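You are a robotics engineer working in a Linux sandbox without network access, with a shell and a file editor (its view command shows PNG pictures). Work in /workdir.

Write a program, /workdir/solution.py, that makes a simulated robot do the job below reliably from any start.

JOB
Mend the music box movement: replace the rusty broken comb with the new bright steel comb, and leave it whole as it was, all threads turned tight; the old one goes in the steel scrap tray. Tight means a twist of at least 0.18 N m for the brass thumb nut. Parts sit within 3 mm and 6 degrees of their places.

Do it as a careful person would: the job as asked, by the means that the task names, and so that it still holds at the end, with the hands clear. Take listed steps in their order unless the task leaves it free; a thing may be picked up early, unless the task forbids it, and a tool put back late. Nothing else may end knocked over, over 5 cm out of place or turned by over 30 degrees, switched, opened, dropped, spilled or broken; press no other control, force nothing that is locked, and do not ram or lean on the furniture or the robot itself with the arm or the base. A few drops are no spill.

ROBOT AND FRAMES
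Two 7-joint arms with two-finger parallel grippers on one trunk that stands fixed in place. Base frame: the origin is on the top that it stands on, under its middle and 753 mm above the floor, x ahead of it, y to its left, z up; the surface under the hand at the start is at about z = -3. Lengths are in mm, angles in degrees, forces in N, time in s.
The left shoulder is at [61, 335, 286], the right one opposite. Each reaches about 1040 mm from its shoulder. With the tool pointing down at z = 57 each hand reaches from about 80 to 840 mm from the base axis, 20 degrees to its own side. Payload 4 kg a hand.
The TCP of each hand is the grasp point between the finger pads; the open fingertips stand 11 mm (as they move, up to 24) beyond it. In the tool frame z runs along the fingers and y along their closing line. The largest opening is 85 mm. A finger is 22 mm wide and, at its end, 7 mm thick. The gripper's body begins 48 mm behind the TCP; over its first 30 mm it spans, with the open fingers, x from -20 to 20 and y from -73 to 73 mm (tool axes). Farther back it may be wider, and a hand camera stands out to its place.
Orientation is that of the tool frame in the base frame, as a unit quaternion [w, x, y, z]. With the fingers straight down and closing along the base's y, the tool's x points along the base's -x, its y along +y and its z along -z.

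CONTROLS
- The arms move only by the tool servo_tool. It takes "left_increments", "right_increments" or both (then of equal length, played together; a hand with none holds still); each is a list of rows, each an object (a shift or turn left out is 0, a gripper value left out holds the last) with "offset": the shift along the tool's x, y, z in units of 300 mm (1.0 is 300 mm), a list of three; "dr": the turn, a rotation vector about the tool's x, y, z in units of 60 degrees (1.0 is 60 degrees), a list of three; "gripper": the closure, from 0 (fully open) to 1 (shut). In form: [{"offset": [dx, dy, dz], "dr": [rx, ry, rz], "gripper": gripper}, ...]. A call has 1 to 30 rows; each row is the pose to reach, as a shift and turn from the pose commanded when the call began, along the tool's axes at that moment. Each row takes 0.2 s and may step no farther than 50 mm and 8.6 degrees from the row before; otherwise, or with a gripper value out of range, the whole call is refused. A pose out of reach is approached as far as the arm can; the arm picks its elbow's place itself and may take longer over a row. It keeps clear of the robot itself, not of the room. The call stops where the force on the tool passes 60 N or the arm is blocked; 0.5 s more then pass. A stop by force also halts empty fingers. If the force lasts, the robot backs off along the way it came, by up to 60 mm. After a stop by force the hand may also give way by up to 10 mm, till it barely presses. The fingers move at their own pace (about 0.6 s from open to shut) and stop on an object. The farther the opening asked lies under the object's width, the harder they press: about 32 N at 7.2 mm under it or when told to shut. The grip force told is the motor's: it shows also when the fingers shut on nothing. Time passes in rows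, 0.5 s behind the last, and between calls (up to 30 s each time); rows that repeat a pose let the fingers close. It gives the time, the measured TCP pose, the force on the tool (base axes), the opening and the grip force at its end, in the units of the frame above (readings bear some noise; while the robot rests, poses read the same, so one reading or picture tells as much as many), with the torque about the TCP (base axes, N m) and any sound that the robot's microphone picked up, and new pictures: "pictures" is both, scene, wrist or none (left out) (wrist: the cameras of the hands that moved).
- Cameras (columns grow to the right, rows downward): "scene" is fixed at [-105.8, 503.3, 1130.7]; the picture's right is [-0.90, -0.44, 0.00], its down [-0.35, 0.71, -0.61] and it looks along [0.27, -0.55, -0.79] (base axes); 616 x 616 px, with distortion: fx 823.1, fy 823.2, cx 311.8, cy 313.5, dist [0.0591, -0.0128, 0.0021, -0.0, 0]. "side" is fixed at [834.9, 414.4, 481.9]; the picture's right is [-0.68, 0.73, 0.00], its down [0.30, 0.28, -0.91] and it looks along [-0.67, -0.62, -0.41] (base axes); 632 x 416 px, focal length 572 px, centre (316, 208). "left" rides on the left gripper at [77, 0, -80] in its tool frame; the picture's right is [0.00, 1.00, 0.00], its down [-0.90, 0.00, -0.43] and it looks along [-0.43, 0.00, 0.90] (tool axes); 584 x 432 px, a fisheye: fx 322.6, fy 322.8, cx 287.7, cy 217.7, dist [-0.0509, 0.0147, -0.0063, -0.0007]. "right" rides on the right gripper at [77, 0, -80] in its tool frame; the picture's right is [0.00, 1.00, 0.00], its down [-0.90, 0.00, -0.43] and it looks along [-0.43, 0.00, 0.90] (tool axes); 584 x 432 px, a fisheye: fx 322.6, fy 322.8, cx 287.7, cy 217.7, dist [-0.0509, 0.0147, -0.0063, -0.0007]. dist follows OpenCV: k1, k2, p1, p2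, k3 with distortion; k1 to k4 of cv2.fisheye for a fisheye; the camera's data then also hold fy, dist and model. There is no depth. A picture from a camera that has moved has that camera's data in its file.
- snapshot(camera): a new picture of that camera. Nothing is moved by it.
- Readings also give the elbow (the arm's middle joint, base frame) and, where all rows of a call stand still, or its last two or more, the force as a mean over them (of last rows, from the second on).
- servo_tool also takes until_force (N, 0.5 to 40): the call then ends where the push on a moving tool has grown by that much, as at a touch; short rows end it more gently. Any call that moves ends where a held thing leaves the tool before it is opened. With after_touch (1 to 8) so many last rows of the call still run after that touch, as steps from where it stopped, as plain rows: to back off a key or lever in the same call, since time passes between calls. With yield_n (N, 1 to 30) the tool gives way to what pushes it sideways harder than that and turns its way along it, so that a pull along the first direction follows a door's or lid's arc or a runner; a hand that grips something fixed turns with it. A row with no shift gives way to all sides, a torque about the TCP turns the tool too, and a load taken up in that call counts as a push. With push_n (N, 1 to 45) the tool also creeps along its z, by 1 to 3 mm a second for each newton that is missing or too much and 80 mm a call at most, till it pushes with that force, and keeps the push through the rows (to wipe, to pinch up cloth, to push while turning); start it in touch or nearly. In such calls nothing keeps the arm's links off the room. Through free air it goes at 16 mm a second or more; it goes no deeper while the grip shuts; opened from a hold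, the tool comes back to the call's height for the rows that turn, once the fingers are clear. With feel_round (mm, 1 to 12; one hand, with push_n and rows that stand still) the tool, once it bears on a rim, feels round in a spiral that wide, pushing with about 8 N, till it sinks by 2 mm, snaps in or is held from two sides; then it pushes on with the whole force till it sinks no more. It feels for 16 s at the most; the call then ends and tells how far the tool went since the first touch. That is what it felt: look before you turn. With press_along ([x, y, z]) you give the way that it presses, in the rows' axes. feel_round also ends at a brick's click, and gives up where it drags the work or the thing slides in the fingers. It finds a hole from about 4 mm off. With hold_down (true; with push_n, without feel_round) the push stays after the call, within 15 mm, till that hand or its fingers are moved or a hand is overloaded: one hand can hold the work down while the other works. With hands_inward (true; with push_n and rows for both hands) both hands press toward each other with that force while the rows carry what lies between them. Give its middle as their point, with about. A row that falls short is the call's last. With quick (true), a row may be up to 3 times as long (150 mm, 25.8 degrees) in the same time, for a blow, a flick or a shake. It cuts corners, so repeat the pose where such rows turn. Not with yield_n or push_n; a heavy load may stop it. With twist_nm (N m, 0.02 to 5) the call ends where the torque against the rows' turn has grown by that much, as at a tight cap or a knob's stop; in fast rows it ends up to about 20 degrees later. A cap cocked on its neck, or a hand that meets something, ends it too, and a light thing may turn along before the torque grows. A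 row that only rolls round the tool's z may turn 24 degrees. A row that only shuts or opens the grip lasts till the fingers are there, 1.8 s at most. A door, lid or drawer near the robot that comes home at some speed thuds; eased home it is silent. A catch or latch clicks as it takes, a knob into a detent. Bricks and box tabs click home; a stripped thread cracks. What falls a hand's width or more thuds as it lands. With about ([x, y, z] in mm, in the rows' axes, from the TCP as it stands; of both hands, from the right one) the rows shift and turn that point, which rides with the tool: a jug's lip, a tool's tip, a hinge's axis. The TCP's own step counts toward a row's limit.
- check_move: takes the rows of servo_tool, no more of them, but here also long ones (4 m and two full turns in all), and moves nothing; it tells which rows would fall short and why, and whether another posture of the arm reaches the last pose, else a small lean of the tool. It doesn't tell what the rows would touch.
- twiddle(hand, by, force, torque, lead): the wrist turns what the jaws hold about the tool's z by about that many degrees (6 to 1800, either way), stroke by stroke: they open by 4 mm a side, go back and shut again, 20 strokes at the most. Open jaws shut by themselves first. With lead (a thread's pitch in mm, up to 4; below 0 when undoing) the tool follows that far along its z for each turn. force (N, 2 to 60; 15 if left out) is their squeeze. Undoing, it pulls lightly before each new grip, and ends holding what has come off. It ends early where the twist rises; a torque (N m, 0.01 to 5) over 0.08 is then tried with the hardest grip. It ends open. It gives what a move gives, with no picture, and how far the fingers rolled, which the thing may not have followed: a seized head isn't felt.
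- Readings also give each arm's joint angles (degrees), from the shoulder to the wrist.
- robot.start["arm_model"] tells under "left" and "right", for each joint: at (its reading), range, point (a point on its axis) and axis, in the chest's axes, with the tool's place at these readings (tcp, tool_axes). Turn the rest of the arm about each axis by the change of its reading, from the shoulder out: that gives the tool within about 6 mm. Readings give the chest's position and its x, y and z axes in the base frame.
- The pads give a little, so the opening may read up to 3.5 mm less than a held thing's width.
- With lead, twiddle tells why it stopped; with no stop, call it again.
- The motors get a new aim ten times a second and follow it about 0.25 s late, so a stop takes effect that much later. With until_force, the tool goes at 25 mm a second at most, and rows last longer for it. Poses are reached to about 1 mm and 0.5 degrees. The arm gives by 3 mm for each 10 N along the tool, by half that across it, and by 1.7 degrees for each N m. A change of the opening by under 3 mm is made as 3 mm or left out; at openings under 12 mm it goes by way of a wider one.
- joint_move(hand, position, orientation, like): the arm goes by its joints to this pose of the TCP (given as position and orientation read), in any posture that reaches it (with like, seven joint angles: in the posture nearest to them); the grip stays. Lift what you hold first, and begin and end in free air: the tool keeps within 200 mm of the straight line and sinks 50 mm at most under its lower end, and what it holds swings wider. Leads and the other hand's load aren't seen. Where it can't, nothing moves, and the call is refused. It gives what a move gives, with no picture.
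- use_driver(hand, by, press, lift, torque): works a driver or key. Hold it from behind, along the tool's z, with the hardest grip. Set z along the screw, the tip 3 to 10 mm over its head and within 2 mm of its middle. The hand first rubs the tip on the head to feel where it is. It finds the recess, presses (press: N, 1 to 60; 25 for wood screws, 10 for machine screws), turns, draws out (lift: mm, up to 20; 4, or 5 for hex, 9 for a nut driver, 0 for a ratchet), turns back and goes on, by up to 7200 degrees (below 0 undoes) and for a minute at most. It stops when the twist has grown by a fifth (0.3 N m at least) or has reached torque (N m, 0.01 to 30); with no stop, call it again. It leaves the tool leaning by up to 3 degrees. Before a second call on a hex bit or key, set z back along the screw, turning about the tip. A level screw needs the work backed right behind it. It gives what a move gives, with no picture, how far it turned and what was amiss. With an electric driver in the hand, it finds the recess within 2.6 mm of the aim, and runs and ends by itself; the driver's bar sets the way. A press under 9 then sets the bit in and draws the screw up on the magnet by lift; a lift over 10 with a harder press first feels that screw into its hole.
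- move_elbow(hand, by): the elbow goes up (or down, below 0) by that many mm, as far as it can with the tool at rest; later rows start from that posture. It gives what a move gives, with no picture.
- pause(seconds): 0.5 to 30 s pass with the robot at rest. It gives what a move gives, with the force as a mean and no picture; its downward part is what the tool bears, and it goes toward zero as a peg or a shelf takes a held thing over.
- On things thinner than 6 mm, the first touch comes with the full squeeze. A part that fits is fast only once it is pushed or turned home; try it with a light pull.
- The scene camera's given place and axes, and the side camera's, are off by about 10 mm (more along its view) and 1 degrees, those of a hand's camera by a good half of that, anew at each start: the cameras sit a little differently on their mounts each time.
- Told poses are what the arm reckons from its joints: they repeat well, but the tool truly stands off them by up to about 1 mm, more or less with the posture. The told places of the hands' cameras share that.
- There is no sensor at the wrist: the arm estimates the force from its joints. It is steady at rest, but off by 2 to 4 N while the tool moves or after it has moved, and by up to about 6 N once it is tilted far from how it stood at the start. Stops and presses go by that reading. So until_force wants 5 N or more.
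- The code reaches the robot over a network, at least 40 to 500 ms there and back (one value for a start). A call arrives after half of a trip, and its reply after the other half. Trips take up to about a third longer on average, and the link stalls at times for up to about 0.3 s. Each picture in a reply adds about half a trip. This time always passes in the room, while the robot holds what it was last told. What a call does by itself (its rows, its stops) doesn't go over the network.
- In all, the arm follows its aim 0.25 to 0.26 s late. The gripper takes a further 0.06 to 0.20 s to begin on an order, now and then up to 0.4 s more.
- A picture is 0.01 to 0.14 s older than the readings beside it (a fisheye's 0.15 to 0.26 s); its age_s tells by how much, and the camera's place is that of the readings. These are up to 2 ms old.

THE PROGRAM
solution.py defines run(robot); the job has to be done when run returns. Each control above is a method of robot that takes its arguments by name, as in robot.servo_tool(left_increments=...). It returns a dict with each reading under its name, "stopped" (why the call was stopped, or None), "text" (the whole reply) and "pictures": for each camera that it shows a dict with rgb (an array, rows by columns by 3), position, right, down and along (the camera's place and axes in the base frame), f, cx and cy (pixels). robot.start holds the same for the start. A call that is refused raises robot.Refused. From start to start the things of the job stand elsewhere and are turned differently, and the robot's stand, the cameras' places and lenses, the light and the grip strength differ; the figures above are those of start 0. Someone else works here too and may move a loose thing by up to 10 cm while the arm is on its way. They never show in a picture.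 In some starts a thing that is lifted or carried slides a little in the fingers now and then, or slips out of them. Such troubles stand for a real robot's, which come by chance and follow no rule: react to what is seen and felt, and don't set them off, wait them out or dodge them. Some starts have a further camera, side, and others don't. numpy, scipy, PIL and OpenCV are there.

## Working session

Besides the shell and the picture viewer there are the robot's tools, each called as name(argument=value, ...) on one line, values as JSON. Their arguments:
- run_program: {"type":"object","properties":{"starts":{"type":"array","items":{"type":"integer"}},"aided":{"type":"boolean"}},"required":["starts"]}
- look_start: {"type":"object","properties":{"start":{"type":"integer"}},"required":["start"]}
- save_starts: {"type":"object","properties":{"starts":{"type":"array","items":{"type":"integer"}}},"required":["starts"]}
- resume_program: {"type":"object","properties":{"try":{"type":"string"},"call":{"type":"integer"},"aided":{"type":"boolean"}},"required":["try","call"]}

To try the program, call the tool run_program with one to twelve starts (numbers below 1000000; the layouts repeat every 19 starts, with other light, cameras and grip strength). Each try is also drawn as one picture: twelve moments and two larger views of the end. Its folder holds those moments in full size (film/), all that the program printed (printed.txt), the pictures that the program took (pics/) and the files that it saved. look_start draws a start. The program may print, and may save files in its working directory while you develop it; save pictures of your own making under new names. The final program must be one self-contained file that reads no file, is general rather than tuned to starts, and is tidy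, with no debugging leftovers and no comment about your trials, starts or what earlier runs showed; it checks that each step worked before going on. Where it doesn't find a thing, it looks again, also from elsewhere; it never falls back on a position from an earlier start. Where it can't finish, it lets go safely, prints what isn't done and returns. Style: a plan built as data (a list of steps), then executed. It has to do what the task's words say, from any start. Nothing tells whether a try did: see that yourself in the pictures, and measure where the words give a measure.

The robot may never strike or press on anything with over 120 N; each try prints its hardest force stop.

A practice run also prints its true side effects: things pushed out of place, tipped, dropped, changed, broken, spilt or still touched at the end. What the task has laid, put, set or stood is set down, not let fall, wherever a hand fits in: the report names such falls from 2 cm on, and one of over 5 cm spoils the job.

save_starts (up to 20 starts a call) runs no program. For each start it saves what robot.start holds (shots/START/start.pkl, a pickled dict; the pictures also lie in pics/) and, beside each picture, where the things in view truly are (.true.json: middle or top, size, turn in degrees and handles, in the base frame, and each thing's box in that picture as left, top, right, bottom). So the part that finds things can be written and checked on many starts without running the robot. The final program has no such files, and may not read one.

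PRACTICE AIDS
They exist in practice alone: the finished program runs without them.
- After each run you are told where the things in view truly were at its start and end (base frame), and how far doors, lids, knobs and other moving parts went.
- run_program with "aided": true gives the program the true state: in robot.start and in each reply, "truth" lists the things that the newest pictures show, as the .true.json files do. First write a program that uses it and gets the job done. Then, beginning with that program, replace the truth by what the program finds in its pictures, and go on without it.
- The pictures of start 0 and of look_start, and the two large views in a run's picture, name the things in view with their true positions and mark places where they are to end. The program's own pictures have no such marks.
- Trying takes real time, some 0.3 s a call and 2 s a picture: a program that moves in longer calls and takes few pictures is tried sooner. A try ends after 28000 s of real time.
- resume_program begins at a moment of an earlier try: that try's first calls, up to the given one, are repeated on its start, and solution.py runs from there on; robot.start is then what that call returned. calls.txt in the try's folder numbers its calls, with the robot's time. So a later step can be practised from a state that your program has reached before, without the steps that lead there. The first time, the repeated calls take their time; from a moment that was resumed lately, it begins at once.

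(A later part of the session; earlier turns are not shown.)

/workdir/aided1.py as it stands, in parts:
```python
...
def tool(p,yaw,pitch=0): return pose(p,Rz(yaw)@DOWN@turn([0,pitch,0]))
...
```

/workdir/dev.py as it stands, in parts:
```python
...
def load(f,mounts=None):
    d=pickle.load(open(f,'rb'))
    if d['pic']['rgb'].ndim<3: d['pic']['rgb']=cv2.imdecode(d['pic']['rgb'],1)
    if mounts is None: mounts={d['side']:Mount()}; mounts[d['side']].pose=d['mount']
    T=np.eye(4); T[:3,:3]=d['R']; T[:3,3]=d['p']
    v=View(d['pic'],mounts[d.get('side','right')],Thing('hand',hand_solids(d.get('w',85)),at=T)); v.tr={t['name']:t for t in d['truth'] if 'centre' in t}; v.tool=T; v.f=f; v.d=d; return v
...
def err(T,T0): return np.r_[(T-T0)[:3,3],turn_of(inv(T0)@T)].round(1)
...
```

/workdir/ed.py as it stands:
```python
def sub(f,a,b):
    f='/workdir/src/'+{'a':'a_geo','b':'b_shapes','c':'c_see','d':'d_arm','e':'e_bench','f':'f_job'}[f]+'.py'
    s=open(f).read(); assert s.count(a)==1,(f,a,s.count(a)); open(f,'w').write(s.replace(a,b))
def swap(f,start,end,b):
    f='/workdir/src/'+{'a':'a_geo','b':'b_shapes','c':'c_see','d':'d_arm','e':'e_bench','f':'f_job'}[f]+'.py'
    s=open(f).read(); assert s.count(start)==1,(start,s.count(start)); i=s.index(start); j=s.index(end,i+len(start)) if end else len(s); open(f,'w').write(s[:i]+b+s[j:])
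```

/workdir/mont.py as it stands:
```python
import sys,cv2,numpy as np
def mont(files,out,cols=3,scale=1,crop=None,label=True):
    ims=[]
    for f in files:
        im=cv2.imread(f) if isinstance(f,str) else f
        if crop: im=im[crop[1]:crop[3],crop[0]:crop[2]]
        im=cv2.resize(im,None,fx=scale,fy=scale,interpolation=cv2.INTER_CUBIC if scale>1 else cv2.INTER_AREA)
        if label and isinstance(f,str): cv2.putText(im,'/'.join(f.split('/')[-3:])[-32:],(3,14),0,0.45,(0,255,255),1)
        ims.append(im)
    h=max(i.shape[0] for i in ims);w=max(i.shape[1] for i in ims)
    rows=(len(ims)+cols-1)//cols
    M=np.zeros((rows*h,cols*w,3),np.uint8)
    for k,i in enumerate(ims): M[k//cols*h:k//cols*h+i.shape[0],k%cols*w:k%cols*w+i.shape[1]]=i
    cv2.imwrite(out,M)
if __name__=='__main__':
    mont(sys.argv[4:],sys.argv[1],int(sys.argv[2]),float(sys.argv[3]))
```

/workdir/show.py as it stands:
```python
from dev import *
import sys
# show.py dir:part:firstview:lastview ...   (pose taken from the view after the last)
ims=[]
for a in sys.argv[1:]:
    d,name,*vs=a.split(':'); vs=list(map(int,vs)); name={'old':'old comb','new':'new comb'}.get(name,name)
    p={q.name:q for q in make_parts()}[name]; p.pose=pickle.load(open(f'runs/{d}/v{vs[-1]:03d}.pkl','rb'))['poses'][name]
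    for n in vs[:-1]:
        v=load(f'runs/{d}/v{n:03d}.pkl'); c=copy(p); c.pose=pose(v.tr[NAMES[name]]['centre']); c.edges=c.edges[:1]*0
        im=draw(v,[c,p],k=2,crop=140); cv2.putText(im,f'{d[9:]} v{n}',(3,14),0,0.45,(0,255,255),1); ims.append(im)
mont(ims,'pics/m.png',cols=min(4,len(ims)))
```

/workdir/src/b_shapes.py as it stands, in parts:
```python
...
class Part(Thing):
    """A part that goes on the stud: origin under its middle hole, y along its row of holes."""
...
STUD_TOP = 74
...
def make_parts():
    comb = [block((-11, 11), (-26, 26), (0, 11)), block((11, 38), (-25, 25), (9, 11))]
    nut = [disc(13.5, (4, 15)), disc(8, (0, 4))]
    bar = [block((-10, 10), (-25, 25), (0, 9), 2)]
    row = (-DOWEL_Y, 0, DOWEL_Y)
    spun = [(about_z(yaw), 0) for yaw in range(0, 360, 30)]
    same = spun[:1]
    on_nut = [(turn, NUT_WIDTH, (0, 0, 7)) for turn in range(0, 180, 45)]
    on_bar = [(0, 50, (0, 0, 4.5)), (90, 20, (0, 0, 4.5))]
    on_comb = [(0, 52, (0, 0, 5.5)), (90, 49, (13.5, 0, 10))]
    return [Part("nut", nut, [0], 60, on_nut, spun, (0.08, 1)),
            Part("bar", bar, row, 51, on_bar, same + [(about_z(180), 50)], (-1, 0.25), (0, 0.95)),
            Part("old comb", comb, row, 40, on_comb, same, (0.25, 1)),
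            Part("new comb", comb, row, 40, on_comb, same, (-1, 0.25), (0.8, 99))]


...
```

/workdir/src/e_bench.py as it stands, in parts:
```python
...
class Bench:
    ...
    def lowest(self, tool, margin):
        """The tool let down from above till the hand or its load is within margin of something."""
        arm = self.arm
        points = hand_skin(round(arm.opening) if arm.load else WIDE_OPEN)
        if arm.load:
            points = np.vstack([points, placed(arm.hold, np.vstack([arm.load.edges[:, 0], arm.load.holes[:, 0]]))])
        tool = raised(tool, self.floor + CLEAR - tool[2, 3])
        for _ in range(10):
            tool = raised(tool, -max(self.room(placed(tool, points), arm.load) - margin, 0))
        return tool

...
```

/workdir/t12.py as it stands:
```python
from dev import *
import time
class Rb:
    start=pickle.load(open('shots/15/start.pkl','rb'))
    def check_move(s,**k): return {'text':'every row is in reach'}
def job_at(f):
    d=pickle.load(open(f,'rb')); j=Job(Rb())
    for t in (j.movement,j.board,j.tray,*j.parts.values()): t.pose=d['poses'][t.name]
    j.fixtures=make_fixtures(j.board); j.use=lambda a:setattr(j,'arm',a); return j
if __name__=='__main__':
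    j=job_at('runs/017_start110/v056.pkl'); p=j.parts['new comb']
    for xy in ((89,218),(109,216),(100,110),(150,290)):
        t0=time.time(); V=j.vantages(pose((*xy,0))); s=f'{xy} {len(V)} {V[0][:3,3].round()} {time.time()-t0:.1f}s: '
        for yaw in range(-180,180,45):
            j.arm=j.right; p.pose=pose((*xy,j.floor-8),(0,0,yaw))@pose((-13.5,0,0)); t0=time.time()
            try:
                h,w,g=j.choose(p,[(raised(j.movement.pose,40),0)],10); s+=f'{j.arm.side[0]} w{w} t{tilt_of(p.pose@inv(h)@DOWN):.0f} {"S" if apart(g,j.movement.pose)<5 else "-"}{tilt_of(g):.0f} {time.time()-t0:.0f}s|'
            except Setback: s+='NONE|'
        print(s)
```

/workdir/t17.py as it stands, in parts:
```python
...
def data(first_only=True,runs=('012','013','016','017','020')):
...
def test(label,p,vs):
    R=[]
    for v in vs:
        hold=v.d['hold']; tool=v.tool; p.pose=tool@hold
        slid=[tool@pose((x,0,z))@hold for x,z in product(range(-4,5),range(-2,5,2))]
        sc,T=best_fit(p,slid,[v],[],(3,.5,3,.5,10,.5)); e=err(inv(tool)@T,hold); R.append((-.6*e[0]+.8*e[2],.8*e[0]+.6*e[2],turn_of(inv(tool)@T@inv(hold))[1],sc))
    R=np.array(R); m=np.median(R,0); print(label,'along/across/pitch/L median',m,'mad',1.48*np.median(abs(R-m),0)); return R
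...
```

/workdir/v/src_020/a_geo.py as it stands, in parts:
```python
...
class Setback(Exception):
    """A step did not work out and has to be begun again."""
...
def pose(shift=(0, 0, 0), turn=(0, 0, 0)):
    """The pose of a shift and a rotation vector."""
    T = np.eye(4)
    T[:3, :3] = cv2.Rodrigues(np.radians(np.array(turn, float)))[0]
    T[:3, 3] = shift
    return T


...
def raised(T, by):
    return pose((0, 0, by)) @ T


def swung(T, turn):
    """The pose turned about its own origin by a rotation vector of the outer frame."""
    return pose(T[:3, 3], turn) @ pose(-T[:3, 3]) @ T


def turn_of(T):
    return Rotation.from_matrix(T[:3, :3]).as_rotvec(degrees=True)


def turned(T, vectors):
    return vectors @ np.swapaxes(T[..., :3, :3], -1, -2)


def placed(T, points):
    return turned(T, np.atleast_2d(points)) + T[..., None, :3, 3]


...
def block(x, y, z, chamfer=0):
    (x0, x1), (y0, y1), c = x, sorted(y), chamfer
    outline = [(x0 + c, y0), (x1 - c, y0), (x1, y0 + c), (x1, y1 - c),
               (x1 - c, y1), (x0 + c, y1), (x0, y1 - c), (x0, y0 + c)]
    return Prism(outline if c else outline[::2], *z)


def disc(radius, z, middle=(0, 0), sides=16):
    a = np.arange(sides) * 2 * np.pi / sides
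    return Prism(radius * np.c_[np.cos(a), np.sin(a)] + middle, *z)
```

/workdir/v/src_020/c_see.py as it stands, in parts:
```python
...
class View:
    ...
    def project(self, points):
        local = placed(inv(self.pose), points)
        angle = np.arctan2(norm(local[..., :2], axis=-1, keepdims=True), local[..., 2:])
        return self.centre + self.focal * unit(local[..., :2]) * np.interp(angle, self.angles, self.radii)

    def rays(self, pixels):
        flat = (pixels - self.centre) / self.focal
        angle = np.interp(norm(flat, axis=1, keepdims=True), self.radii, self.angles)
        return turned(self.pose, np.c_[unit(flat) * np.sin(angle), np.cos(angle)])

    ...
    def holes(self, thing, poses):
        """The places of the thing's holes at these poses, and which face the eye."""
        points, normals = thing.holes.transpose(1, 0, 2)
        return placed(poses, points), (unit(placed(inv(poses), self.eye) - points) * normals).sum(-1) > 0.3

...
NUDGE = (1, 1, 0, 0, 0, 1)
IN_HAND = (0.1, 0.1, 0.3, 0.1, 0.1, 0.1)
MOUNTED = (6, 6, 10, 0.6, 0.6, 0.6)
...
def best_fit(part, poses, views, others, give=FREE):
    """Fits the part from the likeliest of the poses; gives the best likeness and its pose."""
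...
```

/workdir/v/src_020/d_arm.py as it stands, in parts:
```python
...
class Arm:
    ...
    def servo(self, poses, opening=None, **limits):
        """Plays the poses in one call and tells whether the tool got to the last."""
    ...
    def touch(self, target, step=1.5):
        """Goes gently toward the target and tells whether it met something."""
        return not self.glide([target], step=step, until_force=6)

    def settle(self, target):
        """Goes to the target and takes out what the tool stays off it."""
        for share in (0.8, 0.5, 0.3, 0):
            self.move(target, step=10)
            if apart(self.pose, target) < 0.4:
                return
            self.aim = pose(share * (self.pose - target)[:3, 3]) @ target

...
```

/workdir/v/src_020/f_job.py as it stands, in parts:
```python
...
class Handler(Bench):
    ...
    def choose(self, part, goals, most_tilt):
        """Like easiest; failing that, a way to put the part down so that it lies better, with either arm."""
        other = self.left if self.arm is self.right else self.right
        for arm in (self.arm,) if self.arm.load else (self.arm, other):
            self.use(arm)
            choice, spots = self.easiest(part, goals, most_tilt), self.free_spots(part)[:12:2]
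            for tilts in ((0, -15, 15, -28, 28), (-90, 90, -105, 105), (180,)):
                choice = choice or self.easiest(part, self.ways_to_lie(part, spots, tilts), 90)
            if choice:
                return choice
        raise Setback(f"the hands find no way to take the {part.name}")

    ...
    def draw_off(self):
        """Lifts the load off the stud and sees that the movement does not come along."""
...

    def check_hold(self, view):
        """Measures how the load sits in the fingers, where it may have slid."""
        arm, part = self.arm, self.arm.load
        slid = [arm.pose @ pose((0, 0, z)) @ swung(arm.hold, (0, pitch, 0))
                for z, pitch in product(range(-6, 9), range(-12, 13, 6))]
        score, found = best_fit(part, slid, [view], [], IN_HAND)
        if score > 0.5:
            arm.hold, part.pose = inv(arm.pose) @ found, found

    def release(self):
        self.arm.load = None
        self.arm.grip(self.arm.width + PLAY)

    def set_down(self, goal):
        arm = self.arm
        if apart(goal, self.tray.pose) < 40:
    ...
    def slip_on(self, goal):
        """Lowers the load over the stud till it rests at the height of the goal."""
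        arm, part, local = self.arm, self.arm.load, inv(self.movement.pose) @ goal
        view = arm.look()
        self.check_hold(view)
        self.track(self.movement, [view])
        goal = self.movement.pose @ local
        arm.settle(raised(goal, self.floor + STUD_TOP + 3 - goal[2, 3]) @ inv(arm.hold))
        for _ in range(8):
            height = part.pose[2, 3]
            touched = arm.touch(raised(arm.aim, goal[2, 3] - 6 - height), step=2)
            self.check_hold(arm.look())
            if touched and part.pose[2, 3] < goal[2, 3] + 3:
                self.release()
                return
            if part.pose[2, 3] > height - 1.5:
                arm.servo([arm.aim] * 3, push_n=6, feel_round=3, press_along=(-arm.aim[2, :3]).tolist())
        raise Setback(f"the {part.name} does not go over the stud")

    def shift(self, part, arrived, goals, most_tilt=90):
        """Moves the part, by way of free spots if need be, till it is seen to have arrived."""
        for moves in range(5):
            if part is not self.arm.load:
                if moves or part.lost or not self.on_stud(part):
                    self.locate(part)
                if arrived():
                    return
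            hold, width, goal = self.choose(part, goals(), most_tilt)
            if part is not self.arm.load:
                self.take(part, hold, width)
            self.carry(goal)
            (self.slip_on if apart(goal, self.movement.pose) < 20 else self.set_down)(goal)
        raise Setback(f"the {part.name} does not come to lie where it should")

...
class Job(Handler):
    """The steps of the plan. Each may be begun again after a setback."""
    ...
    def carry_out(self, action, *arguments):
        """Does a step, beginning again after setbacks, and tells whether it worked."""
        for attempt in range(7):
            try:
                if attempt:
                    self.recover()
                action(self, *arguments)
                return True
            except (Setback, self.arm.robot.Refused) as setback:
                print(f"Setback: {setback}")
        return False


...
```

View /workdir/pics/m.png

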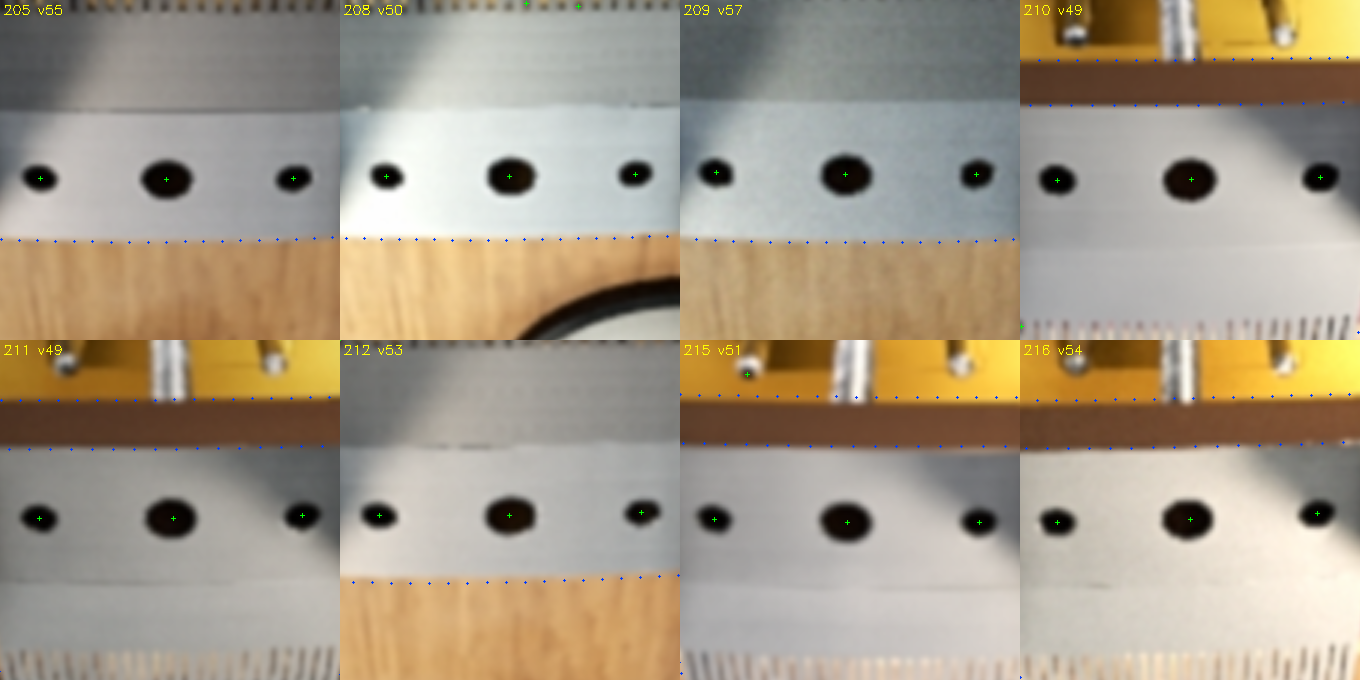

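```bash
cd /workdir && cat > t18.py <<'E'
from t17 import *
D=data(False); P={q.name:q for q in make_parts()}
def like(q,solids,holes): return Part(q.name,solids,holes,q.seat,q.grips,q.twins,q.warmth)
row=(-16.5,0,16.5)
for f in (True,False):
    S={k:[v for v in vs if v.first==f] for k,vs in D.items()}; print('first',f)
    for r,z in ((13.25,4.5),(13.25,5),(13.5,5),(13.5,5.5)): test(f'nut {r} {z}',like(P['nut'],[disc(r,(z,15)),disc(8,(0,z))],[0]),S['nut'])
    for a,b,h in ((10,25,9),(10,25,8.7)): test(f'bar {a} {b} {h}',like(P['bar'],[block((-a,a),(-b,b),(9-h,9),2)],row),S['bar'])
    for a,t,z in ((11,38.5,11),(11,39,11)): test(f'comb {a} {t} {z}',like(P['new comb'],[block((-a,a),(-26,26),(0,11)),block((a,t),(-25,25),(z-2,z))],row),S['new comb'])
E
python t18.py; for s in 208 212 216; do n=$(grep -n 'check_hold' runs/020_start$s/log.txt | head -1 | cut -d: -f1); echo == $s; sed -n "$((n+2)),+17p" runs/020_start$s/log.txt | grep -v -E 'look|check_hold \[' | sed -E 's/ J \[[^]]*\]//; s/the (right|left) tool went since the//' | cut -c1-170; done
```

```text
first True
nut 13.25 4.5 along/across/pitch/L median [-0.19 -0.17 -1.86  0.69] mad [1.21 0.34 0.5  0.03]
nut 13.25 5 along/across/pitch/L median [-1.26  0.06 -1.11  0.7 ] mad [0.92 0.37 0.36 0.03]
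nut 13.5 5 along/across/pitch/L median [ 0.08  0.01 -0.65  0.7 ] mad [1.2  0.44 0.51 0.04]
nut 13.5 5.5 along/across/pitch/L median [-0.89  0.29  0.11  0.69] mad [1.33 0.44 0.51 0.04]
bar 10 25 9 along/across/pitch/L median [ 1.04  0.08 -0.09  0.86] mad [0.8  0.41 0.34 0.05]
bar 10 25 8.7 along/across/pitch/L median [0.48 0.14 0.09 0.86] mad [0.77 0.44 0.36 0.06]
comb 11 38.5 11 along/across/pitch/L median [ 0.98  0.02 -0.91  0.74] mad [0.56 0.41 1.04 0.05]
comb 11 39 11 along/across/pitch/L median [ 1.18  0.02 -0.28  0.74] mad [0.59 0.38 1.17 0.05]
first False
nut 13.25 4.5 along/across/pitch/L median [-0.95 -0.51 -1.68  0.69] mad [1.51 0.33 0.74 0.03]
nut 13.25 5 along/across/pitch/L median [-1.38 -0.3  -1.2   0.68] mad [1.64 0.36 0.78 0.03]
nut 13.5 5 along/across/pitch/L median [ 0.11 -0.27 -0.58  0.69] mad [1.54 0.38 0.66 0.04]
nut 13.5 5.5 along/across/pitch/L median [-1.32 -0.07 -0.04  0.69] mad [2.28 0.34 1.13 0.04]
bar 10 25 9 along/across/pitch/L median [ 0.9  -0.21  0.1   0.67] mad [2.16 0.5  1.49 0.08]
bar 10 25 8.7 along/across/pitch/L median [ 0.18 -0.1   0.36  0.67] mad [2.5  0.55 1.44 0.09]
comb 11 38.5 11 along/across/pitch/L median [ 1.36 -0.22 -0.66  0.72] mad [1.57 0.38 0.75 0.07]
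comb 11 39 11 along/across/pitch/L median [ 1.34 -0.18 -0.14  0.72] mad [1.04 0.41 0.66 0.07]
== 208
 410.3 track movement at[214.6  -4.2  38.5] y-14 t0 L0.89 (0s)
 411.6    . r #206 [183.1   4.4 101.9] y166 t6 F [ 1.5  0.5 -1.4] Tz 0.14 w 52.0 g35 
 411.6 settle miss [-0.1  0.9  0.2]
 412.5    . r #207 [182.8   2.9 102.1] y166 t6 F [ 1.2  0.  -1.3] Tz 0.16 w 52.0 g36 
 412.5 settle miss [-0.4 -0.6  0.4]
 413.4    . r #208 [182.7   3.3 101.6] y166 t6 F [ 1.3 -0.3 -1. ] Tz 0.17 w 52.0 g36 
 413.4 settle miss [-0.5 -0.2 -0.1]
 414.3    . r #209 [182.7   3.3 101.6] y166 t6 F [ 1.3 -0.3 -1.1] Tz 0.17 w 52.0 g36 
 414.3 settle miss [-0.5 -0.2 -0.1]
 417.2    . r #210 [183.7   3.2  84. ] y166 t6 F [ 0.8 -0.5  1.5] Tz 0.23 w 52.0 g36 until_force 
 417.2 check_hold v51 [-0.1  0.  25. ] p0.0 new comb at[198.5  -0.5  65.9] y-14 t6 L0.64 (0s)
 418.9    . r #212 [183.7   3.2  84. ] y166 t6 F [ 1.  -0.4  1.4] Tz 0.25 w 52.0 g36 until_force 
 418.9 check_hold v52 [-0.1  0.  25. ] p0.1 new comb at[198.5  -0.6  65.9] y-14 t6 L0.65 (0s)
 428.8    . r #214 [179.9   4.7  67.3] y166 t5 F [-0.1 -1.   1.8] Tz 0.17 w 52.0 g36 feel_round  first touch: [-3.9, 1.5, -16.6] | stopped in row 3 (right hand): it sank 
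== 212
 390.2 track movement at[273.8 -15.   43.2] y-6 t0 L0.87 (0s)
 391.2    . r #220 [245.4 -11.9 107. ] y174 t0 F [-2.4  0.6 -0.6] Tz -0.14 w 51.8 g32 
 391.2 settle miss [ 1.7 -0.2  0.5]
 392.0    . r #221 [243.6 -11.9 106.1] y174 t0 F [-2.4  1.  -0.2] Tz -0.16 w 51.8 g32 
 392.0 settle miss [-0.1 -0.2 -0.4]
 393.4    . r #222 [243.7 -11.6 104. ] y174 t0 F [-2.1  0.7  1.1] Tz -0.14 w 51.8 g33 until_force 
 393.4 check_hold v54 [ 0.1 -0.  23.6] p0.0 new comb at[257.2 -12.9  85.8] y-6 t0 L0.62 (0s)
 394.7    . r #224 [243.7 -11.5 104. ] y174 t0 F [-2.2  0.9  1.2] Tz -0.14 w 51.8 g32 until_force 
 394.7 check_hold v55 [ 0.1 -0.  23.5] p0.0 new comb at[257.2 -12.8  85.9] y-6 t0 L0.61 (0s)
 401.4    . r #226 [245.6 -10.4  69.9] y174 t0 F [-0.1  2.2  1. ] Tz 0.04 w 51.8 g33 feel_round  first touch: [1.6, 1.1, -34.0] | stopped in row 3 (right hand): it sank a
 402.6    . r #227 [245.4 -10.5  69.9] y174 t0 F [-0.9  2.3  1.1] Tz 0.05 w 51.8 g33 until_force 
 402.6 check_hold v56 [ 0.1  0.  18.7] p12.0 new comb at[259.8 -12.   53.7] y-6 t12 L0.54 (0s)
== 216
 390.0 track movement at[217.8  -7.7  40. ] y-15 t0 L0.92 (0s)
 391.0    . r #214 [188.7   0.2 102.6] y-16 t0 F [0.3 1.5 1.1] Tz -0.16 w 52.0 g40 
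 391.0 settle miss [-0.4 -0.1  0.6]
 392.2    . r #215 [188.6   0.  101.2] y-16 t0 F [0.1 0.3 2.3] Tz -0.1 w 52.0 g40 until_force 
 392.2 check_hold v55 [ 0.2 -0.1 21.4] p-0.0 new comb at[201.4  -3.7  85.3] y-15 t0 L0.78 (0s)
 400.1    . r #217 [187.    2.   67.8] y-15 t1 F [-0.4  0.9  3.1] Tz -0.02 w 52.0 g40 feel_round  first touch: [-2.0, 1.7, -33.5] | stopped in row 3 (right hand): it sank
 401.3    . r #218 [187.    1.9  67.5] y-15 t1 F [-0.7  1.9  2.9] Tz -0.03 w 52.0 g41 until_force 
 401.3 check_hold v56 [ 0.2 -0.1 21.7] p-0.0 new comb at[199.9  -1.6  51.3] y-15 t1 L0.66 (0s)
 401.3 release new comb at[199.9  -1.6  51.3] y-15 t1 h42.8
 402.4    . r #220 [187.    1.9  67.5] y-15 t1 F [-0.6  2.1  2.8] Tz -0.01 w 64.0 g0 
 403.9    . r #221 [187.    2.2 128.3] y-15 t1 F [-1.5  0.9  0.5] Tz -0.06 w 64.0 g0 
 405.9    . r #222 [186.6   2.4 106.4] y-60 t0 F [-0.2  1.4  2.5] Tz -0.09 w 85.2 g0 
 408.2    . r #224 [187.8   2.6 106.9] y-121 t0 F [1.6 1.1 2. ] Tz -0.08 w 85.2 g0 
```

```bash
cd /workdir && python - <<'E'
from ed import *
sub('b','block((11, 38), (-25, 25), (9, 11))','block((11, 38.7), (-25, 25), (9, 11))')
sub('b','[disc(13.5, (4, 15)), disc(8, (0, 4))]','[disc(13.5, (5, 15)), disc(8, (0, 5))]')
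sub('c','IN_HAND = (0.1, 0.1, 0.3, 0.1, 0.1, 0.1)','IN_HAND = (2, 2, 2, 5, 5, 0.5)')
swap('f','    def check_hold(self, view):','    def release(self):','''    def check_hold(self, view):
        """Measures how the load sits in the fingers; it can only slide and swing between the pads."""
        arm, part, before = self.arm, self.arm.load, self.arm.hold
        slid = [arm.pose @ pose((x, 0, z)) @ swung(before, (0, pitch, 0))
                for x, z, pitch in product(range(-8, 9), range(-6, 9, 2), range(-24, 25, 6))]
        score, found = best_fit(part, slid, [view], [], IN_HAND)
        if score > 0.55:
            seen = inv(arm.pose) @ found
            shift, pitch = (seen - before)[:3, 3] * (1, 0, 1), turn_of(seen @ inv(before))[1]
            arm.hold = pose(shift) @ swung(before, (0, pitch * (abs(pitch) > 2), 0))
            part.pose = arm.pose @ arm.hold
            if norm(shift) > 3.5 or abs(pitch) > 6:
                raise Setback(f"the {part.name} has slid in the fingers")

''')
swap('f','        arm.settle(raised(goal, self.floor + STUD_TOP + 3','    def shift(self','''        arm.settle(raised(goal, self.floor + STUD_TOP + 4 - goal[2, 3]) @ inv(arm.hold))
        stalls = 0
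        while stalls < 3:
            height = part.pose[2, 3]
            arm.touch(raised(arm.aim, goal[2, 3] - 6 - height), step=2)
            if part.pose[2, 3] < goal[2, 3] + 3:
                self.release()
                return
            stalls += part.pose[2, 3] > height - 1.5
            if part.pose[2, 3] > height - 1.5 and stalls < 3:
                arm.servo([arm.aim] * 3, push_n=6, feel_round=3, press_along=(-arm.aim[2, :3]).tolist())
        self.draw_off()
        raise Setback(f"the {part.name} does not go over the stud")

''')
sub('f','''            for tilts in ((0, -15''','''            if arm.load:
                spots += [(raised(spot, 8), drawback + 100) for spot, drawback in spots]
            for tilts in ((0, -15''')
sub('f','for attempt in range(7):','for attempt in range(10):')
E
cat > t19.py <<'E'
from t17 import *
import time
from t12 import Rb
D=data(); j=Job(Rb())
for k,vs in D.items():
    s=k+': '
    for v in vs:
        a=j.arm; a.load=j.parts[k]; a.hold=v.d['hold']; a.pose=v.tool; a.load.pose=a.pose@a.hold; m=''; t0=time.time()
        try: j.check_hold(v)
        except Setback: m='SLID '+v.tag
        e=err(a.hold,v.d['hold']); s+='(%.1f %.1f %.0f%s) '%(e[0],e[2],turn_of(a.hold@inv(v.d['hold']))[1],m)
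    print(s,time.time()-t0)
E
python t19.py
```

```text
new comb: (-0.9 0.5 0) (-0.9 -0.7 0) (-0.5 0.4 0) (-1.4 2.8 -2) (-2.4 2.0 -2) (-0.9 1.3 0) (-2.3 1.6 -3) (0.2 1.1 -4) (-1.8 1.9 0) (-0.3 0.7 0) (-1.7 0.8 -4) (-1.1 1.7 0) (-0.4 0.2 0) (-1.7 2.9 0) (0.3 -0.4 0) (-0.5 1.5 0) (-1.9 1.7 -3) (-1.3 1.4 0) (-0.3 0.8 0) (-0.5 0.8 -3) (-0.3 0.3 0) (-1.5 1.6 -2) (-0.5 1.3 0) (-0.6 1.3 0) (-0.3 1.2 0) (-1.4 0.3 -4) (-1.8 2.5 0)  0.18480539321899414
bar: (-0.8 1.0 0) (-1.7 1.8 0) (-0.3 2.3 0) (-2.9 2.2 0SLID 013_1 v50) (-1.4 1.0 0) (-1.5 0.7 0) (-2.3 2.6 0) (-0.6 2.4 0) (-2.2 3.1 0SLID 016_3 v68) (-0.9 1.2 0) (-1.8 1.9 0) (-0.1 1.0 0) (-3.0 3.5 0SLID 017_105 v62) (-1.4 2.1 0) (-0.6 1.9 0) (-1.3 1.3 0) (-3.4 3.8 0SLID 017_97 v57) (-0.9 1.7 0) (-0.6 1.0 0) (-0.5 1.2 0) (-1.4 2.1 0) (-1.1 1.1 0) (-0.7 1.0 0) (-0.2 0.9 0) (-0.6 1.1 0) (-5.8 3.8 0SLID 020_215 v61) (-0.2 4.3 0SLID 020_216 v63)  0.15723323822021484
nut: (-1.0 1.2 0) (0.8 -0.6 0) (-5.1 5.9 -3SLID 013_0 v64) (0.2 0.9 0) (-1.4 0.5 -3) (0.4 -0.1 0) (0.5 -2.3 0) (-1.4 1.5 0) (-3.0 3.2 -2SLID 016_3 v77) (-0.6 -0.2 0) (-1.5 1.4 0) (-0.6 0.6 0) (-1.5 1.8 0) (-1.5 0.5 0) (0.9 -0.1 0) (-0.0 1.4 0) (1.8 -0.9 0) (-1.7 1.4 0) (-1.0 0.6 0) (-2.4 3.1 -2SLID 020_209 v74) (-0.9 0.9 0) (-0.5 0.4 0) (1.0 -0.9 0) (-0.4 0.9 0) (-3.0 2.2 0SLID 020_214 v67) (-0.2 -1.2 0)  0.16318106651306152
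```

```bash
cd /workdir && cat > t20.py <<'E'
from t17 import *
import dev
from t12 import Rb
D=data(); j=Job(Rb())
A=np.array([[-.6,.8],[.8,.6]])
for k,vs in D.items():
    p=j.parts[k]
    vs=[v for v in vs if v.tag not in ('020_215 v61','020_216 v63','020_214 v67')]
    tr=np.array([v.true@A if v.true is not None else (np.nan,np.nan) for v in vs])
    def rep(label,R):
        R=np.array(R); print('%-9s %-28s'%(k,label),'fit-prior',R.mean(0),R.std(0),'max',abs(R[:,0]).max().round(1),'fit-true',np.nanmean(R[:,:2]-tr,0),np.nanstd(R[:,:2]-tr,0))
    print(k,'true-prior',np.nanmean(tr,0),np.nanstd(tr,0))
    if k!='nut':
        R=[]
        for v in vs:
            T=v.tool@v.d['hold']; H=placed(T,p.holes[::2,0]); px=v.project(H); s=np.array([v.spots[norm(v.spots-u,axis=1).argmin()] for u in px]); r=v.rays(s)
            dist=norm(H[1]-v.eye)*norm(px[0]-px[2])/norm(s[0]-s[2]); R.append(turned(inv(v.tool),v.eye+dist*r[1]-H[1])[[0,2]]@A)
        rep('holes',R)
    for give in ((10,10,10,10,10,10),(10,.5,10,.5,10,.5),(10,10,10,1,1,1),(10,10,10,.1,.1,1)):
        R=[]
        for v in vs:
            hold=v.d['hold']; slid=[v.tool@pose((x,0,z))@swung(hold,(0,pitch,0)) for x,z,pitch in product(range(-8,9),range(-6,9,2),range(-24,25,6))]
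            sc,T=best_fit(p,slid,[v],[],give); e=err(inv(v.tool)@T,hold); R.append((*(e[[0,2]]@A),turn_of(inv(v.tool)@T@inv(hold))[1],e[1]))
        rep(str(give),R)
E
python t20.py
```

```text
new comb true-prior [0.51 0.44] [0.87 0.72]
new comb  holes                        fit-prior [0.67 0.18] [0.94 0.5 ] max 2.8 fit-true [-0.15 -0.3 ] [0.64 0.48]
new comb  (10, 10, 10, 10, 10, 10)     fit-prior [ 1.14 -0.04 -1.04 -0.14] [0.88 0.53 1.32 0.38] max 2.9 fit-true [ 0.48 -0.5 ] [0.84 0.53]
new comb  (10, 0.5, 10, 0.5, 10, 0.5)  fit-prior [ 1.24 -0.04 -1.02 -0.13] [0.89 0.52 1.3  0.34] max 3.1 fit-true [ 0.52 -0.5 ] [0.84 0.51]
new comb  (10, 10, 10, 1, 1, 1)        fit-prior [ 1.28 -0.06 -1.06 -0.14] [0.91 0.52 1.36 0.38] max 3.4 fit-true [ 0.65 -0.5 ] [0.93 0.52]
new comb  (10, 10, 10, 0.1, 0.1, 1)    fit-prior [ 1.28  0.03 -0.67 -0.12] [1.05 0.49 1.87 0.38] max 4.0 fit-true [ 0.56 -0.45] [0.97 0.57]
bar true-prior [0.47 0.34] [1.03 0.84]
bar       holes                        fit-prior [47.35 -2.75] [59.37  3.81] max 130.1 fit-true [40.59 -3.09] [58.07  3.69]
bar       (10, 10, 10, 10, 10, 10)     fit-prior [ 0.88  0.13 -0.11 -0.08] [1.07 0.46 0.65 0.44] max 3.6 fit-true [ 0.57 -0.25] [1.11 0.58]
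bar       (10, 0.5, 10, 0.5, 10, 0.5)  fit-prior [ 1.1   0.1  -0.26 -0.19] [0.99 0.49 0.65 0.32] max 3.5 fit-true [ 0.87 -0.29] [0.91 0.57]
bar       (10, 10, 10, 1, 1, 1)        fit-prior [ 1.5   0.01 -0.81 -0.19] [1.63 0.57 1.59 0.34] max 5.3 fit-true [ 1.52 -0.42] [1.55 0.63]
bar       (10, 10, 10, 0.1, 0.1, 1)    fit-prior [ 0.82  0.15 -0.   -0.18] [1.   0.45 0.01 0.34] max 3.7 fit-true [ 0.54 -0.24] [0.83 0.6 ]
nut true-prior [ 0.98 -0.09] [1.03 0.76]
nut       (10, 10, 10, 10, 10, 10)     fit-prior [-0.52  0.13 -0.19 -0.08] [1.27 0.49 0.73 0.41] max 2.8 fit-true [-1.45  0.28] [0.76 0.53]
nut       (10, 0.5, 10, 0.5, 10, 0.5)  fit-prior [-0.31  0.13 -0.16 -0.04] [1.41 0.47 0.65 0.44] max 3.2 fit-true [-1.26  0.29] [0.83 0.53]
nut       (10, 10, 10, 1, 1, 1)        fit-prior [-0.36  0.09 -0.26 -0.08] [1.72 0.71 2.31 0.32] max 3.4 fit-true [-1.15  0.19] [1.51 0.6 ]
nut       (10, 10, 10, 0.1, 0.1, 1)    fit-prior [ 0.25 -0.07 -0.96 -0.07] [2.17 0.76 2.2  0.34] max 5.7 fit-true [-0.8   0.11] [1.68 0.5 ]
```

```bash
cd /workdir && python - <<'E'
from ed import *
sub('b','[disc(13.5, (5, 15)), disc(8, (0, 5))]','[disc(13.5, (4.6, 15)), disc(8, (0, 4.6))]')
sub('c','IN_HAND = (2, 2, 2, 5, 5, 0.5)\n','')
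sub('f','[view], [], IN_HAND)','[view], [])')
sub('f','norm(shift) > 3.5','norm(shift) > 4')
E
python t19.py; cat t14.py; python t14.py 020_ 017_ | tail -30
```

```text
new comb: (-0.7 0.4 0) (-1.1 -0.6 0) (-0.6 0.6 0) (-0.3 1.8 0) (-2.1 1.7 -2) (-0.3 0.9 0) (-1.3 0.8 0) (1.1 0.3 0) (-1.5 1.6 0) (-0.5 0.9 0) (-1.1 -0.1 -4) (-0.4 1.0 0) (-0.5 0.2 0) (-1.1 2.2 0) (0.1 -0.2 0) (0.3 0.6 0) (-1.0 0.7 -3) (-1.3 1.5 0) (0.2 0.0 0) (-0.6 0.9 -3) (-0.2 0.2 0) (-0.8 0.8 0) (-1.3 2.1 0) (-0.3 1.1 0) (-0.4 1.3 0) (-1.9 0.8 -5) (-1.7 2.4 0)  0.18046140670776367
bar: (0.6 -0.7 0) (-0.7 0.6 0) (-0.3 2.4 0) (-1.4 0.6 0) (-0.5 0.2 0) (-0.9 -0.1 0) (-1.8 2.2 0) (0.7 0.9 0) (-2.1 2.9 0) (0.1 0.1 0) (-1.9 1.9 0) (0.1 0.7 0) (-1.1 1.4 0) (-0.4 1.0 0) (-0.0 1.3 0) (-0.2 0.1 0) (0.5 -0.4 0) (-0.1 0.7 0) (0.6 -0.4 0) (0.4 0.1 0) (-0.4 0.8 0) (-0.4 0.2 0) (-0.8 1.1 0) (-0.1 0.8 0) (-0.6 1.1 0) (-4.7 2.6 0SLID 020_215 v61) (0.7 3.2 0)  0.14640069007873535
nut: (0.5 -0.2 0) (-0.4 0.5 0) (-2.0 3.1 0) (-0.9 1.8 0) (0.5 -1.1 0) (0.4 -0.3 0) (-0.2 -1.4 0) (-0.5 0.5 0) (-1.5 1.7 0) (-0.4 -0.1 0) (-0.1 -0.2 0) (-0.0 -0.0 0) (-1.2 1.6 0) (-1.0 -0.1 0) (-1.0 1.5 -2) (0.3 0.9 0) (1.0 -0.2 0) (0.2 -0.6 0) (-0.2 -0.4 0) (-0.2 0.9 0) (-0.3 0.3 0) (0.6 -0.7 0) (0.2 -0.2 0) (-0.7 1.1 0) (-2.8 2.0 0) (-1.7 0.1 0)  0.14744067192077637
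# re-run recorded recognitions with the present code; report changes
from t12 import *
import sys,re
from multiprocessing import Pool
C={'nut':(0,0,7.5),'bar':(0,0,4.5)}
def one(d):
    out=[];n0=0;seen=0
    for name,a,b,sc in re.findall(r'recognise (nut|bar|old comb|new comb) v(\d+)-(\d+) (\S+)',open(d+'/log.txt').read()):
        if int(a)==1: continue
        if float(sc)<0.45:
            n0+=1
            if n0>16: continue
        V=[load(f'{d}/v{n:03d}.pkl') for n in range(int(a),int(b)+1)]; j=job_at(V[-1].f); p=j.parts[name]
        for q in V[-1].d['lost']: j.parts[q].lost=True
        g=[] if p.lost else [p.pose]
        if apart(V[0].tool,j.movement.pose)<40: j.track(j.movement,V); g+=j.stud_poses(p)
        s,T=j.recognise(p,V,g); seen+=1
        e=99 if T is None else norm(placed(T,C.get(name,(13.5,0,5.5)))[0]-V[-1].tr[NAMES[name]]['centre'])
        if abs(s-float(sc))>0.08 and max(s,float(sc))>0.45 or s>0.45 and e>4: out.append(f'{d[5:]} {name} v{a}-{b} {sc}->{s:.2f} e{e:.0f} t{0 if T is None else tilt_of(T):.0f}')
    return seen,out
with Pool(2) as P: R=P.map(one,sorted(sum([glob.glob(f'runs/{a}*') for a in sys.argv[1:]],[])),1)
print(sum(r[0] for r in R)); print('\n'.join(sum([r[1] for r in R],[])[:40]))multiprocessing.pool.RemoteTraceback: 
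"""
Traceback (most recent call last):
  File "/workdir/t14.py", line 18, in one
    e=99 if T is None else norm(placed(T,C.get(name,(13.5,0,5.5)))[0]-V[-1].tr[NAMES[name]]['centre'])
                                                                      ~~~~~~~~^^^^^^^^^^^^^
KeyError: 'bright steel comb'
"""

The above exception was the direct cause of the following exception:

Traceback (most recent call last):
  File "/workdir/t14.py", line 21, in <module>
    with Pool(2) as P: R=P.map(one,sorted(sum([glob.glob(f'runs/{a}*') for a in sys.argv[1:]],[])),1)
                         ~~~~~^^^^^^^^^^^^^^^^^^^^^^^^^^^^^^^^^^^^^^^^^^^^^^^^^^^^^^^^^^^^^^^^^^^^^^^
KeyError: 'bright steel comb'
```

```bash
cd /workdir && sed -i "s/e=99 if T is None else norm/e=99 if T is None else 0 if not V[-1].tr else norm/" t14.py && python t14.py 020_ 016_ | tail; for d in runs/01[0-7]_* runs/020_*; do grep -n 'slipped out' $d/log.txt 2>/dev/null | cut -d: -f1 | while read n; do echo "== $d"; sed -n "$((n-3)),$((n))p" $d/log.txt | sed -E 's/ J \[[^]]*\]//; s/ F \[[^]]*\]//' | cut -c1-130; tail -n +$n $d/log.txt | grep -m1 -E 'recognise .* 0\.[5-9]' | cut -c1-110; done; done
```

```text
201
016_start3 old comb v102-103 0.63->0.60 e4 t15
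016_start5 old comb v93-94 0.70->0.77 e6 t17
016_start7 new comb v45-48 0.47->0.00 e99 t0
016_start7 new comb v50-51 0.62->0.00 e99 t0
016_start7 new comb v50-52 0.60->0.00 e99 t0
== runs/013_start0
 304.0    . l #172 [232.9 -29.3  66.6] y172 t0 w 64.4 until_force 
 305.8    . l #173 [233.  -29.6  66.6] y172 t0 w 52.0 
 307.4    . l #174 [233.6 -30.9  79.5] y172 t0 w 36.8 stopped in row 4 (left hand): the force on the tool passed its limit at 60 N
 307.4 SETBACK in draw_off the old comb slipped out of the fingers
 314.8 recognise old comb v38-39 0.61 old comb at[247.4 -32.5  50.6] y-6 t0 ERR[0.4 0.5 0.6] y1 (t0) (0s)
== runs/017_start110
 279.8    . r #141 [220.  -19.2  81.6] y176 t0 Tz -0.04 w 62.5 g0 until_force 
 281.8    . r #142 [219.9 -19.2  81.7] y176 t0 Tz -0.04 w 49.9 g34 
 283.6    . r #143 [219.9 -19.7  92.2] y176 t0 Tz -0.14 w 9.2 g3 stopped in row 4 (right hand): the held thing left the tool; the 
 283.6 SETBACK in draw_off the bar slipped out of the fingers
 293.3 recognise bar v34-35 0.77 bar at[220.3 -19.2  63.9] y-4 t0 ERR[ 0.3 -0.2  0.9] y-0 (t0) (0s)
== runs/020_start209
 381.5    . l #198 [286.2 112.2  21.4] y-177 t0 Tz 0.08 w 64.0 g0 until_force 
 383.3    . l #199 [286.1 112.2  21.6] y-177 t0 Tz 0.09 w 51.9 g40 
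 385.7    . l #200 [276.8  86.6  53.7] y149 t0 Tz 0.0 w 36.4 g3 stopped in row 7 (left hand): the held thing left the tool; the co
 385.7 SETBACK in carry the new comb slipped out of the fingers
 393.0 recognise new comb v49-50 0.85 new comb at[272.1 100.7   5.2] y166 t0 (0s)
== runs/020_start213
 466.4    . r #225 [336.8 180.2  28.1] y-99 t0 Tz -0.06 w 62.2 g0 until_force 
 468.2    . r #226 [336.9 180.2  28.1] y-99 t0 Tz -0.1 w 50.0 g37 
 470.2    . r #227 [322.3 148.5  39.2] y-112 t0 Tz -0.1 w 0.0 g29 stopped in row 5 (right hand): the held thing left the tool; the
 470.2 SETBACK in carry the bar slipped out of the fingers
 479.5 recognise bar v57-58 0.84 bar at[339.3 165.7  10.1] y78 t0 (0s)
```

```bash
cd /workdir && grep -E 'recognise new' runs/016_start7/log.txt | cut -c1-130; python show.py 016_start7:new:50:51:52:53:56 016_start5:old:93:94:94 020_start213:bar:57:58:59
```

```text
  37.7 recognise new comb v1-4 0.80 new comb at[153.6 172.6   5.4] y-81 t12 ERR[2.6 1.6 1.4] y-1 (t13) (1s)
  50.3 recognise new comb v5-6 0.77 new comb at[151.1 172.2   5.3] y-81 t13 ERR[0.1 1.2 1.3] y-1 (t13) (0s)
 341.9 recognise new comb v45-46 0.00 False (0s)
 344.1 recognise new comb v45-47 0.00 False (0s)
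 350.9 recognise new comb v45-48 0.47 new comb at[255.1 220.9   5.4] y130 t168 ERR[153.1 -24.1   6.4] y-147 (t0) (1s)
 353.6 recognise new comb v45-49 0.64 new comb at[103.7 247.2   0.1] y-84 t0 ERR[1.7 2.2 1.1] y-1 (t0) (1s)
 362.7 recognise new comb v50-51 0.62 new comb at[251.2 244.8   3.3] y-74 t162 ERR[149.2  -0.2   4.3] y9 (t0) (0s)
 365.4 recognise new comb v50-52 0.60 new comb at[250.2 245.9   5.4] y-45 t173 ERR[148.2   0.9   6.4] y38 (t0) (1s)
 373.9 recognise new comb v53-54 0.80 new comb at[101.6 247.2  -1.5] y-83 t0 ERR[-0.4  2.2 -0.5] y-0 (t0) (0s)
 405.1 recognise new comb v57-58 0.78 new comb at[189.  147.8   8.2] y-75 t0 ERR[1.  0.8 1.2] y-0 (t0) (0s)
 434.2 recognise new comb v63-64 0.79 new comb at[204.6  -0.4  48.6] y-16 t0 ERR[0.6 0.6 1.6] y-1 (t0) (0s)Traceback (most recent call last):
  File "/workdir/show.py", line 9, in <module>
    v=load(f'runs/{d}/v{n:03d}.pkl'); c=copy(p); c.pose=pose(v.tr[NAMES[name]]['centre']); c.edges=c.edges[:1]*0
                                                             ~~~~^^^^^^^^^^^^^
KeyError: 'black clamp bar'
```

View /workdir/pics/m.png

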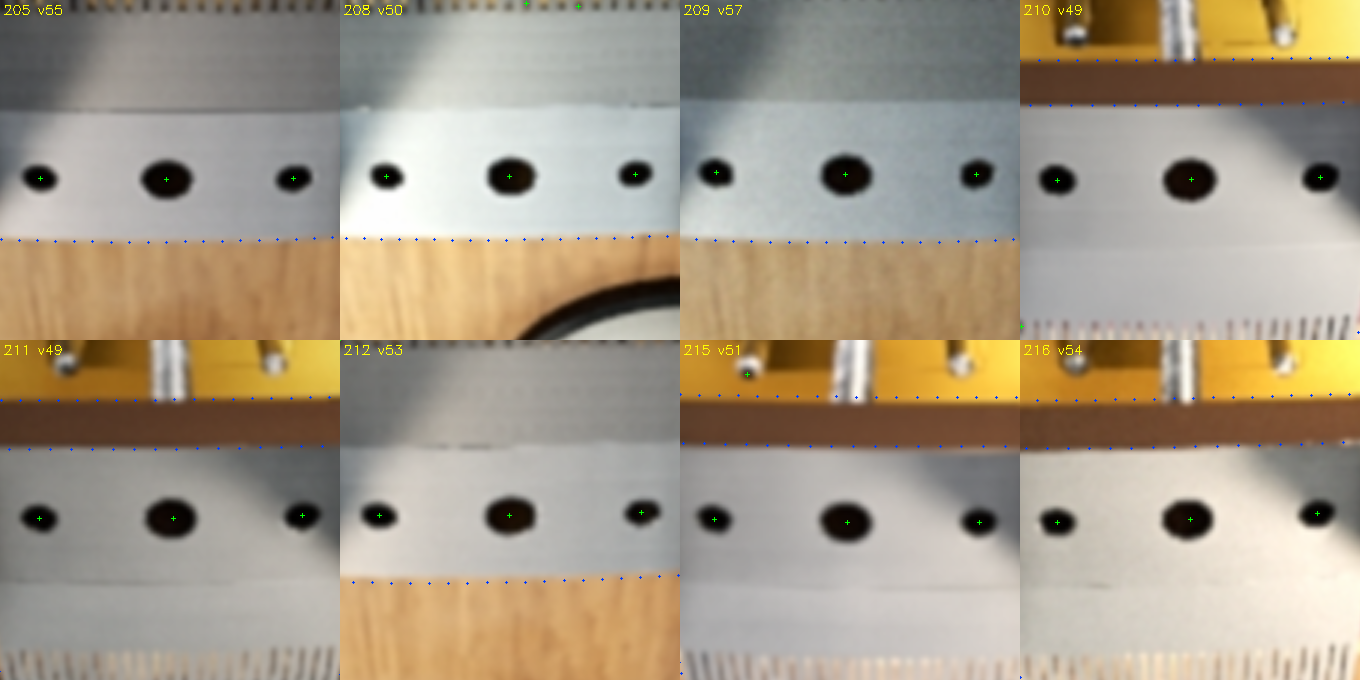

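```bash
cd /workdir && for s in 110 103 101 113 111 99; do echo == $s; grep -E 'SETBACK' runs/019_start$s/log.txt | cut -c1-110 | uniq -f1 | head -9; n=$(grep -n 'no way' runs/019_start$s/log.txt | head -1 | cut -d: -f1); [ -n "$n" ] && head -$n runs/019_start$s/log.txt | grep -E '#|look|recognise' | tail -400 | awk '/====/{a=$0} /recognise/{r=$0} /look/{l=$0} / #[0-9]+ \[/{c=$0} END{print a; print substr(r,1,130); print l; print substr(c,1,70)}'; done; sed -n '1,3p' runs/019_start110/calls.txt | cut -c1-150; wc -l runs/019_start110/calls.txt; grep -o '#[0-9]*' runs/019_start110/log.txt | tail -1
```

```text
== 110
 242.6 SETBACK in carry the nut slipped out of the fingers
 474.4 SETBACK (drop) new comb [ 38.4 127.3  50.2]
 507.6 SETBACK in choose the hands find no way to take the new comb
 400.5 carry_out ==== put_on ('new comb',) #206
 484.1 recognise new comb v62-63 0.81 new comb at[270.5 107.8  13.2] y41 t0 ERR[ 0.5 -0.2  0.2] y-0 (t0) (0s)
 484.1    . look 63
 507.6    . l #256 [249.4 -21.3 228. ] y86 t0 F [-0.7  1.2  2.4] Tz -0
== 103
 323.7 SETBACK (drop) old comb [  1.2 -21.1  82.4]
 360.2 SETBACK in take the fingers missed the old comb
== 101
 208.4 SETBACK (drop) nut [ 7.  29.6 84. ]
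 318.7 SETBACK (drop) bar [ 2.4 19.3 83.5]
 361.8 SETBACK in choose the hands find no way to take the bar
 302.5 carry_out ==== lay_aside ('bar',) #177
 328.5 recognise bar v54-55 0.85 bar at[219.8  50.2  32.2] y96 t0 ERR[0.8 1.2 0.2] y-0 (t0) (0s)
 361.8    . look 58
 361.8    . l #208 [211.5   5.2 122.7] y-176 t0 F [-0.7 -0.3  0.2] Tz 
== 113
 202.7 SETBACK (drop) nut [ 5.  20.  84.4]
 248.1 SETBACK (drop) bar [ 0.   0.2 71.8]
 271.8 SETBACK (drop) bar [ 0.2 54.8 82.4]
 290.8 SETBACK (drop) bar [ -1.8 181.8  20.7]
 465.9 SETBACK in keep_in_sight the bar is not where it was
== 111
 242.3 SETBACK (drop) nut [15.3 26.6 84.3]
 285.0 SETBACK (drop) bar [34.9 61.5 78.5]
 531.2 SETBACK in locate the bar is not to be seen
== 99
 219.5 SETBACK (drop) nut [10.3 80.4 61.1]
 237.0 SETBACK in draw_off the bar slipped out of the fingers
 260.1 SETBACK (drop) bar [ 5.6 42.5 84. ]
 273.6 SETBACK in keep_in_sight the bar is not where it was
1 2.1 s servo_tool
2 4.1 s servo_tool
3 7.2 s joint_move
308 runs/019_start110/calls.txt
#308
```

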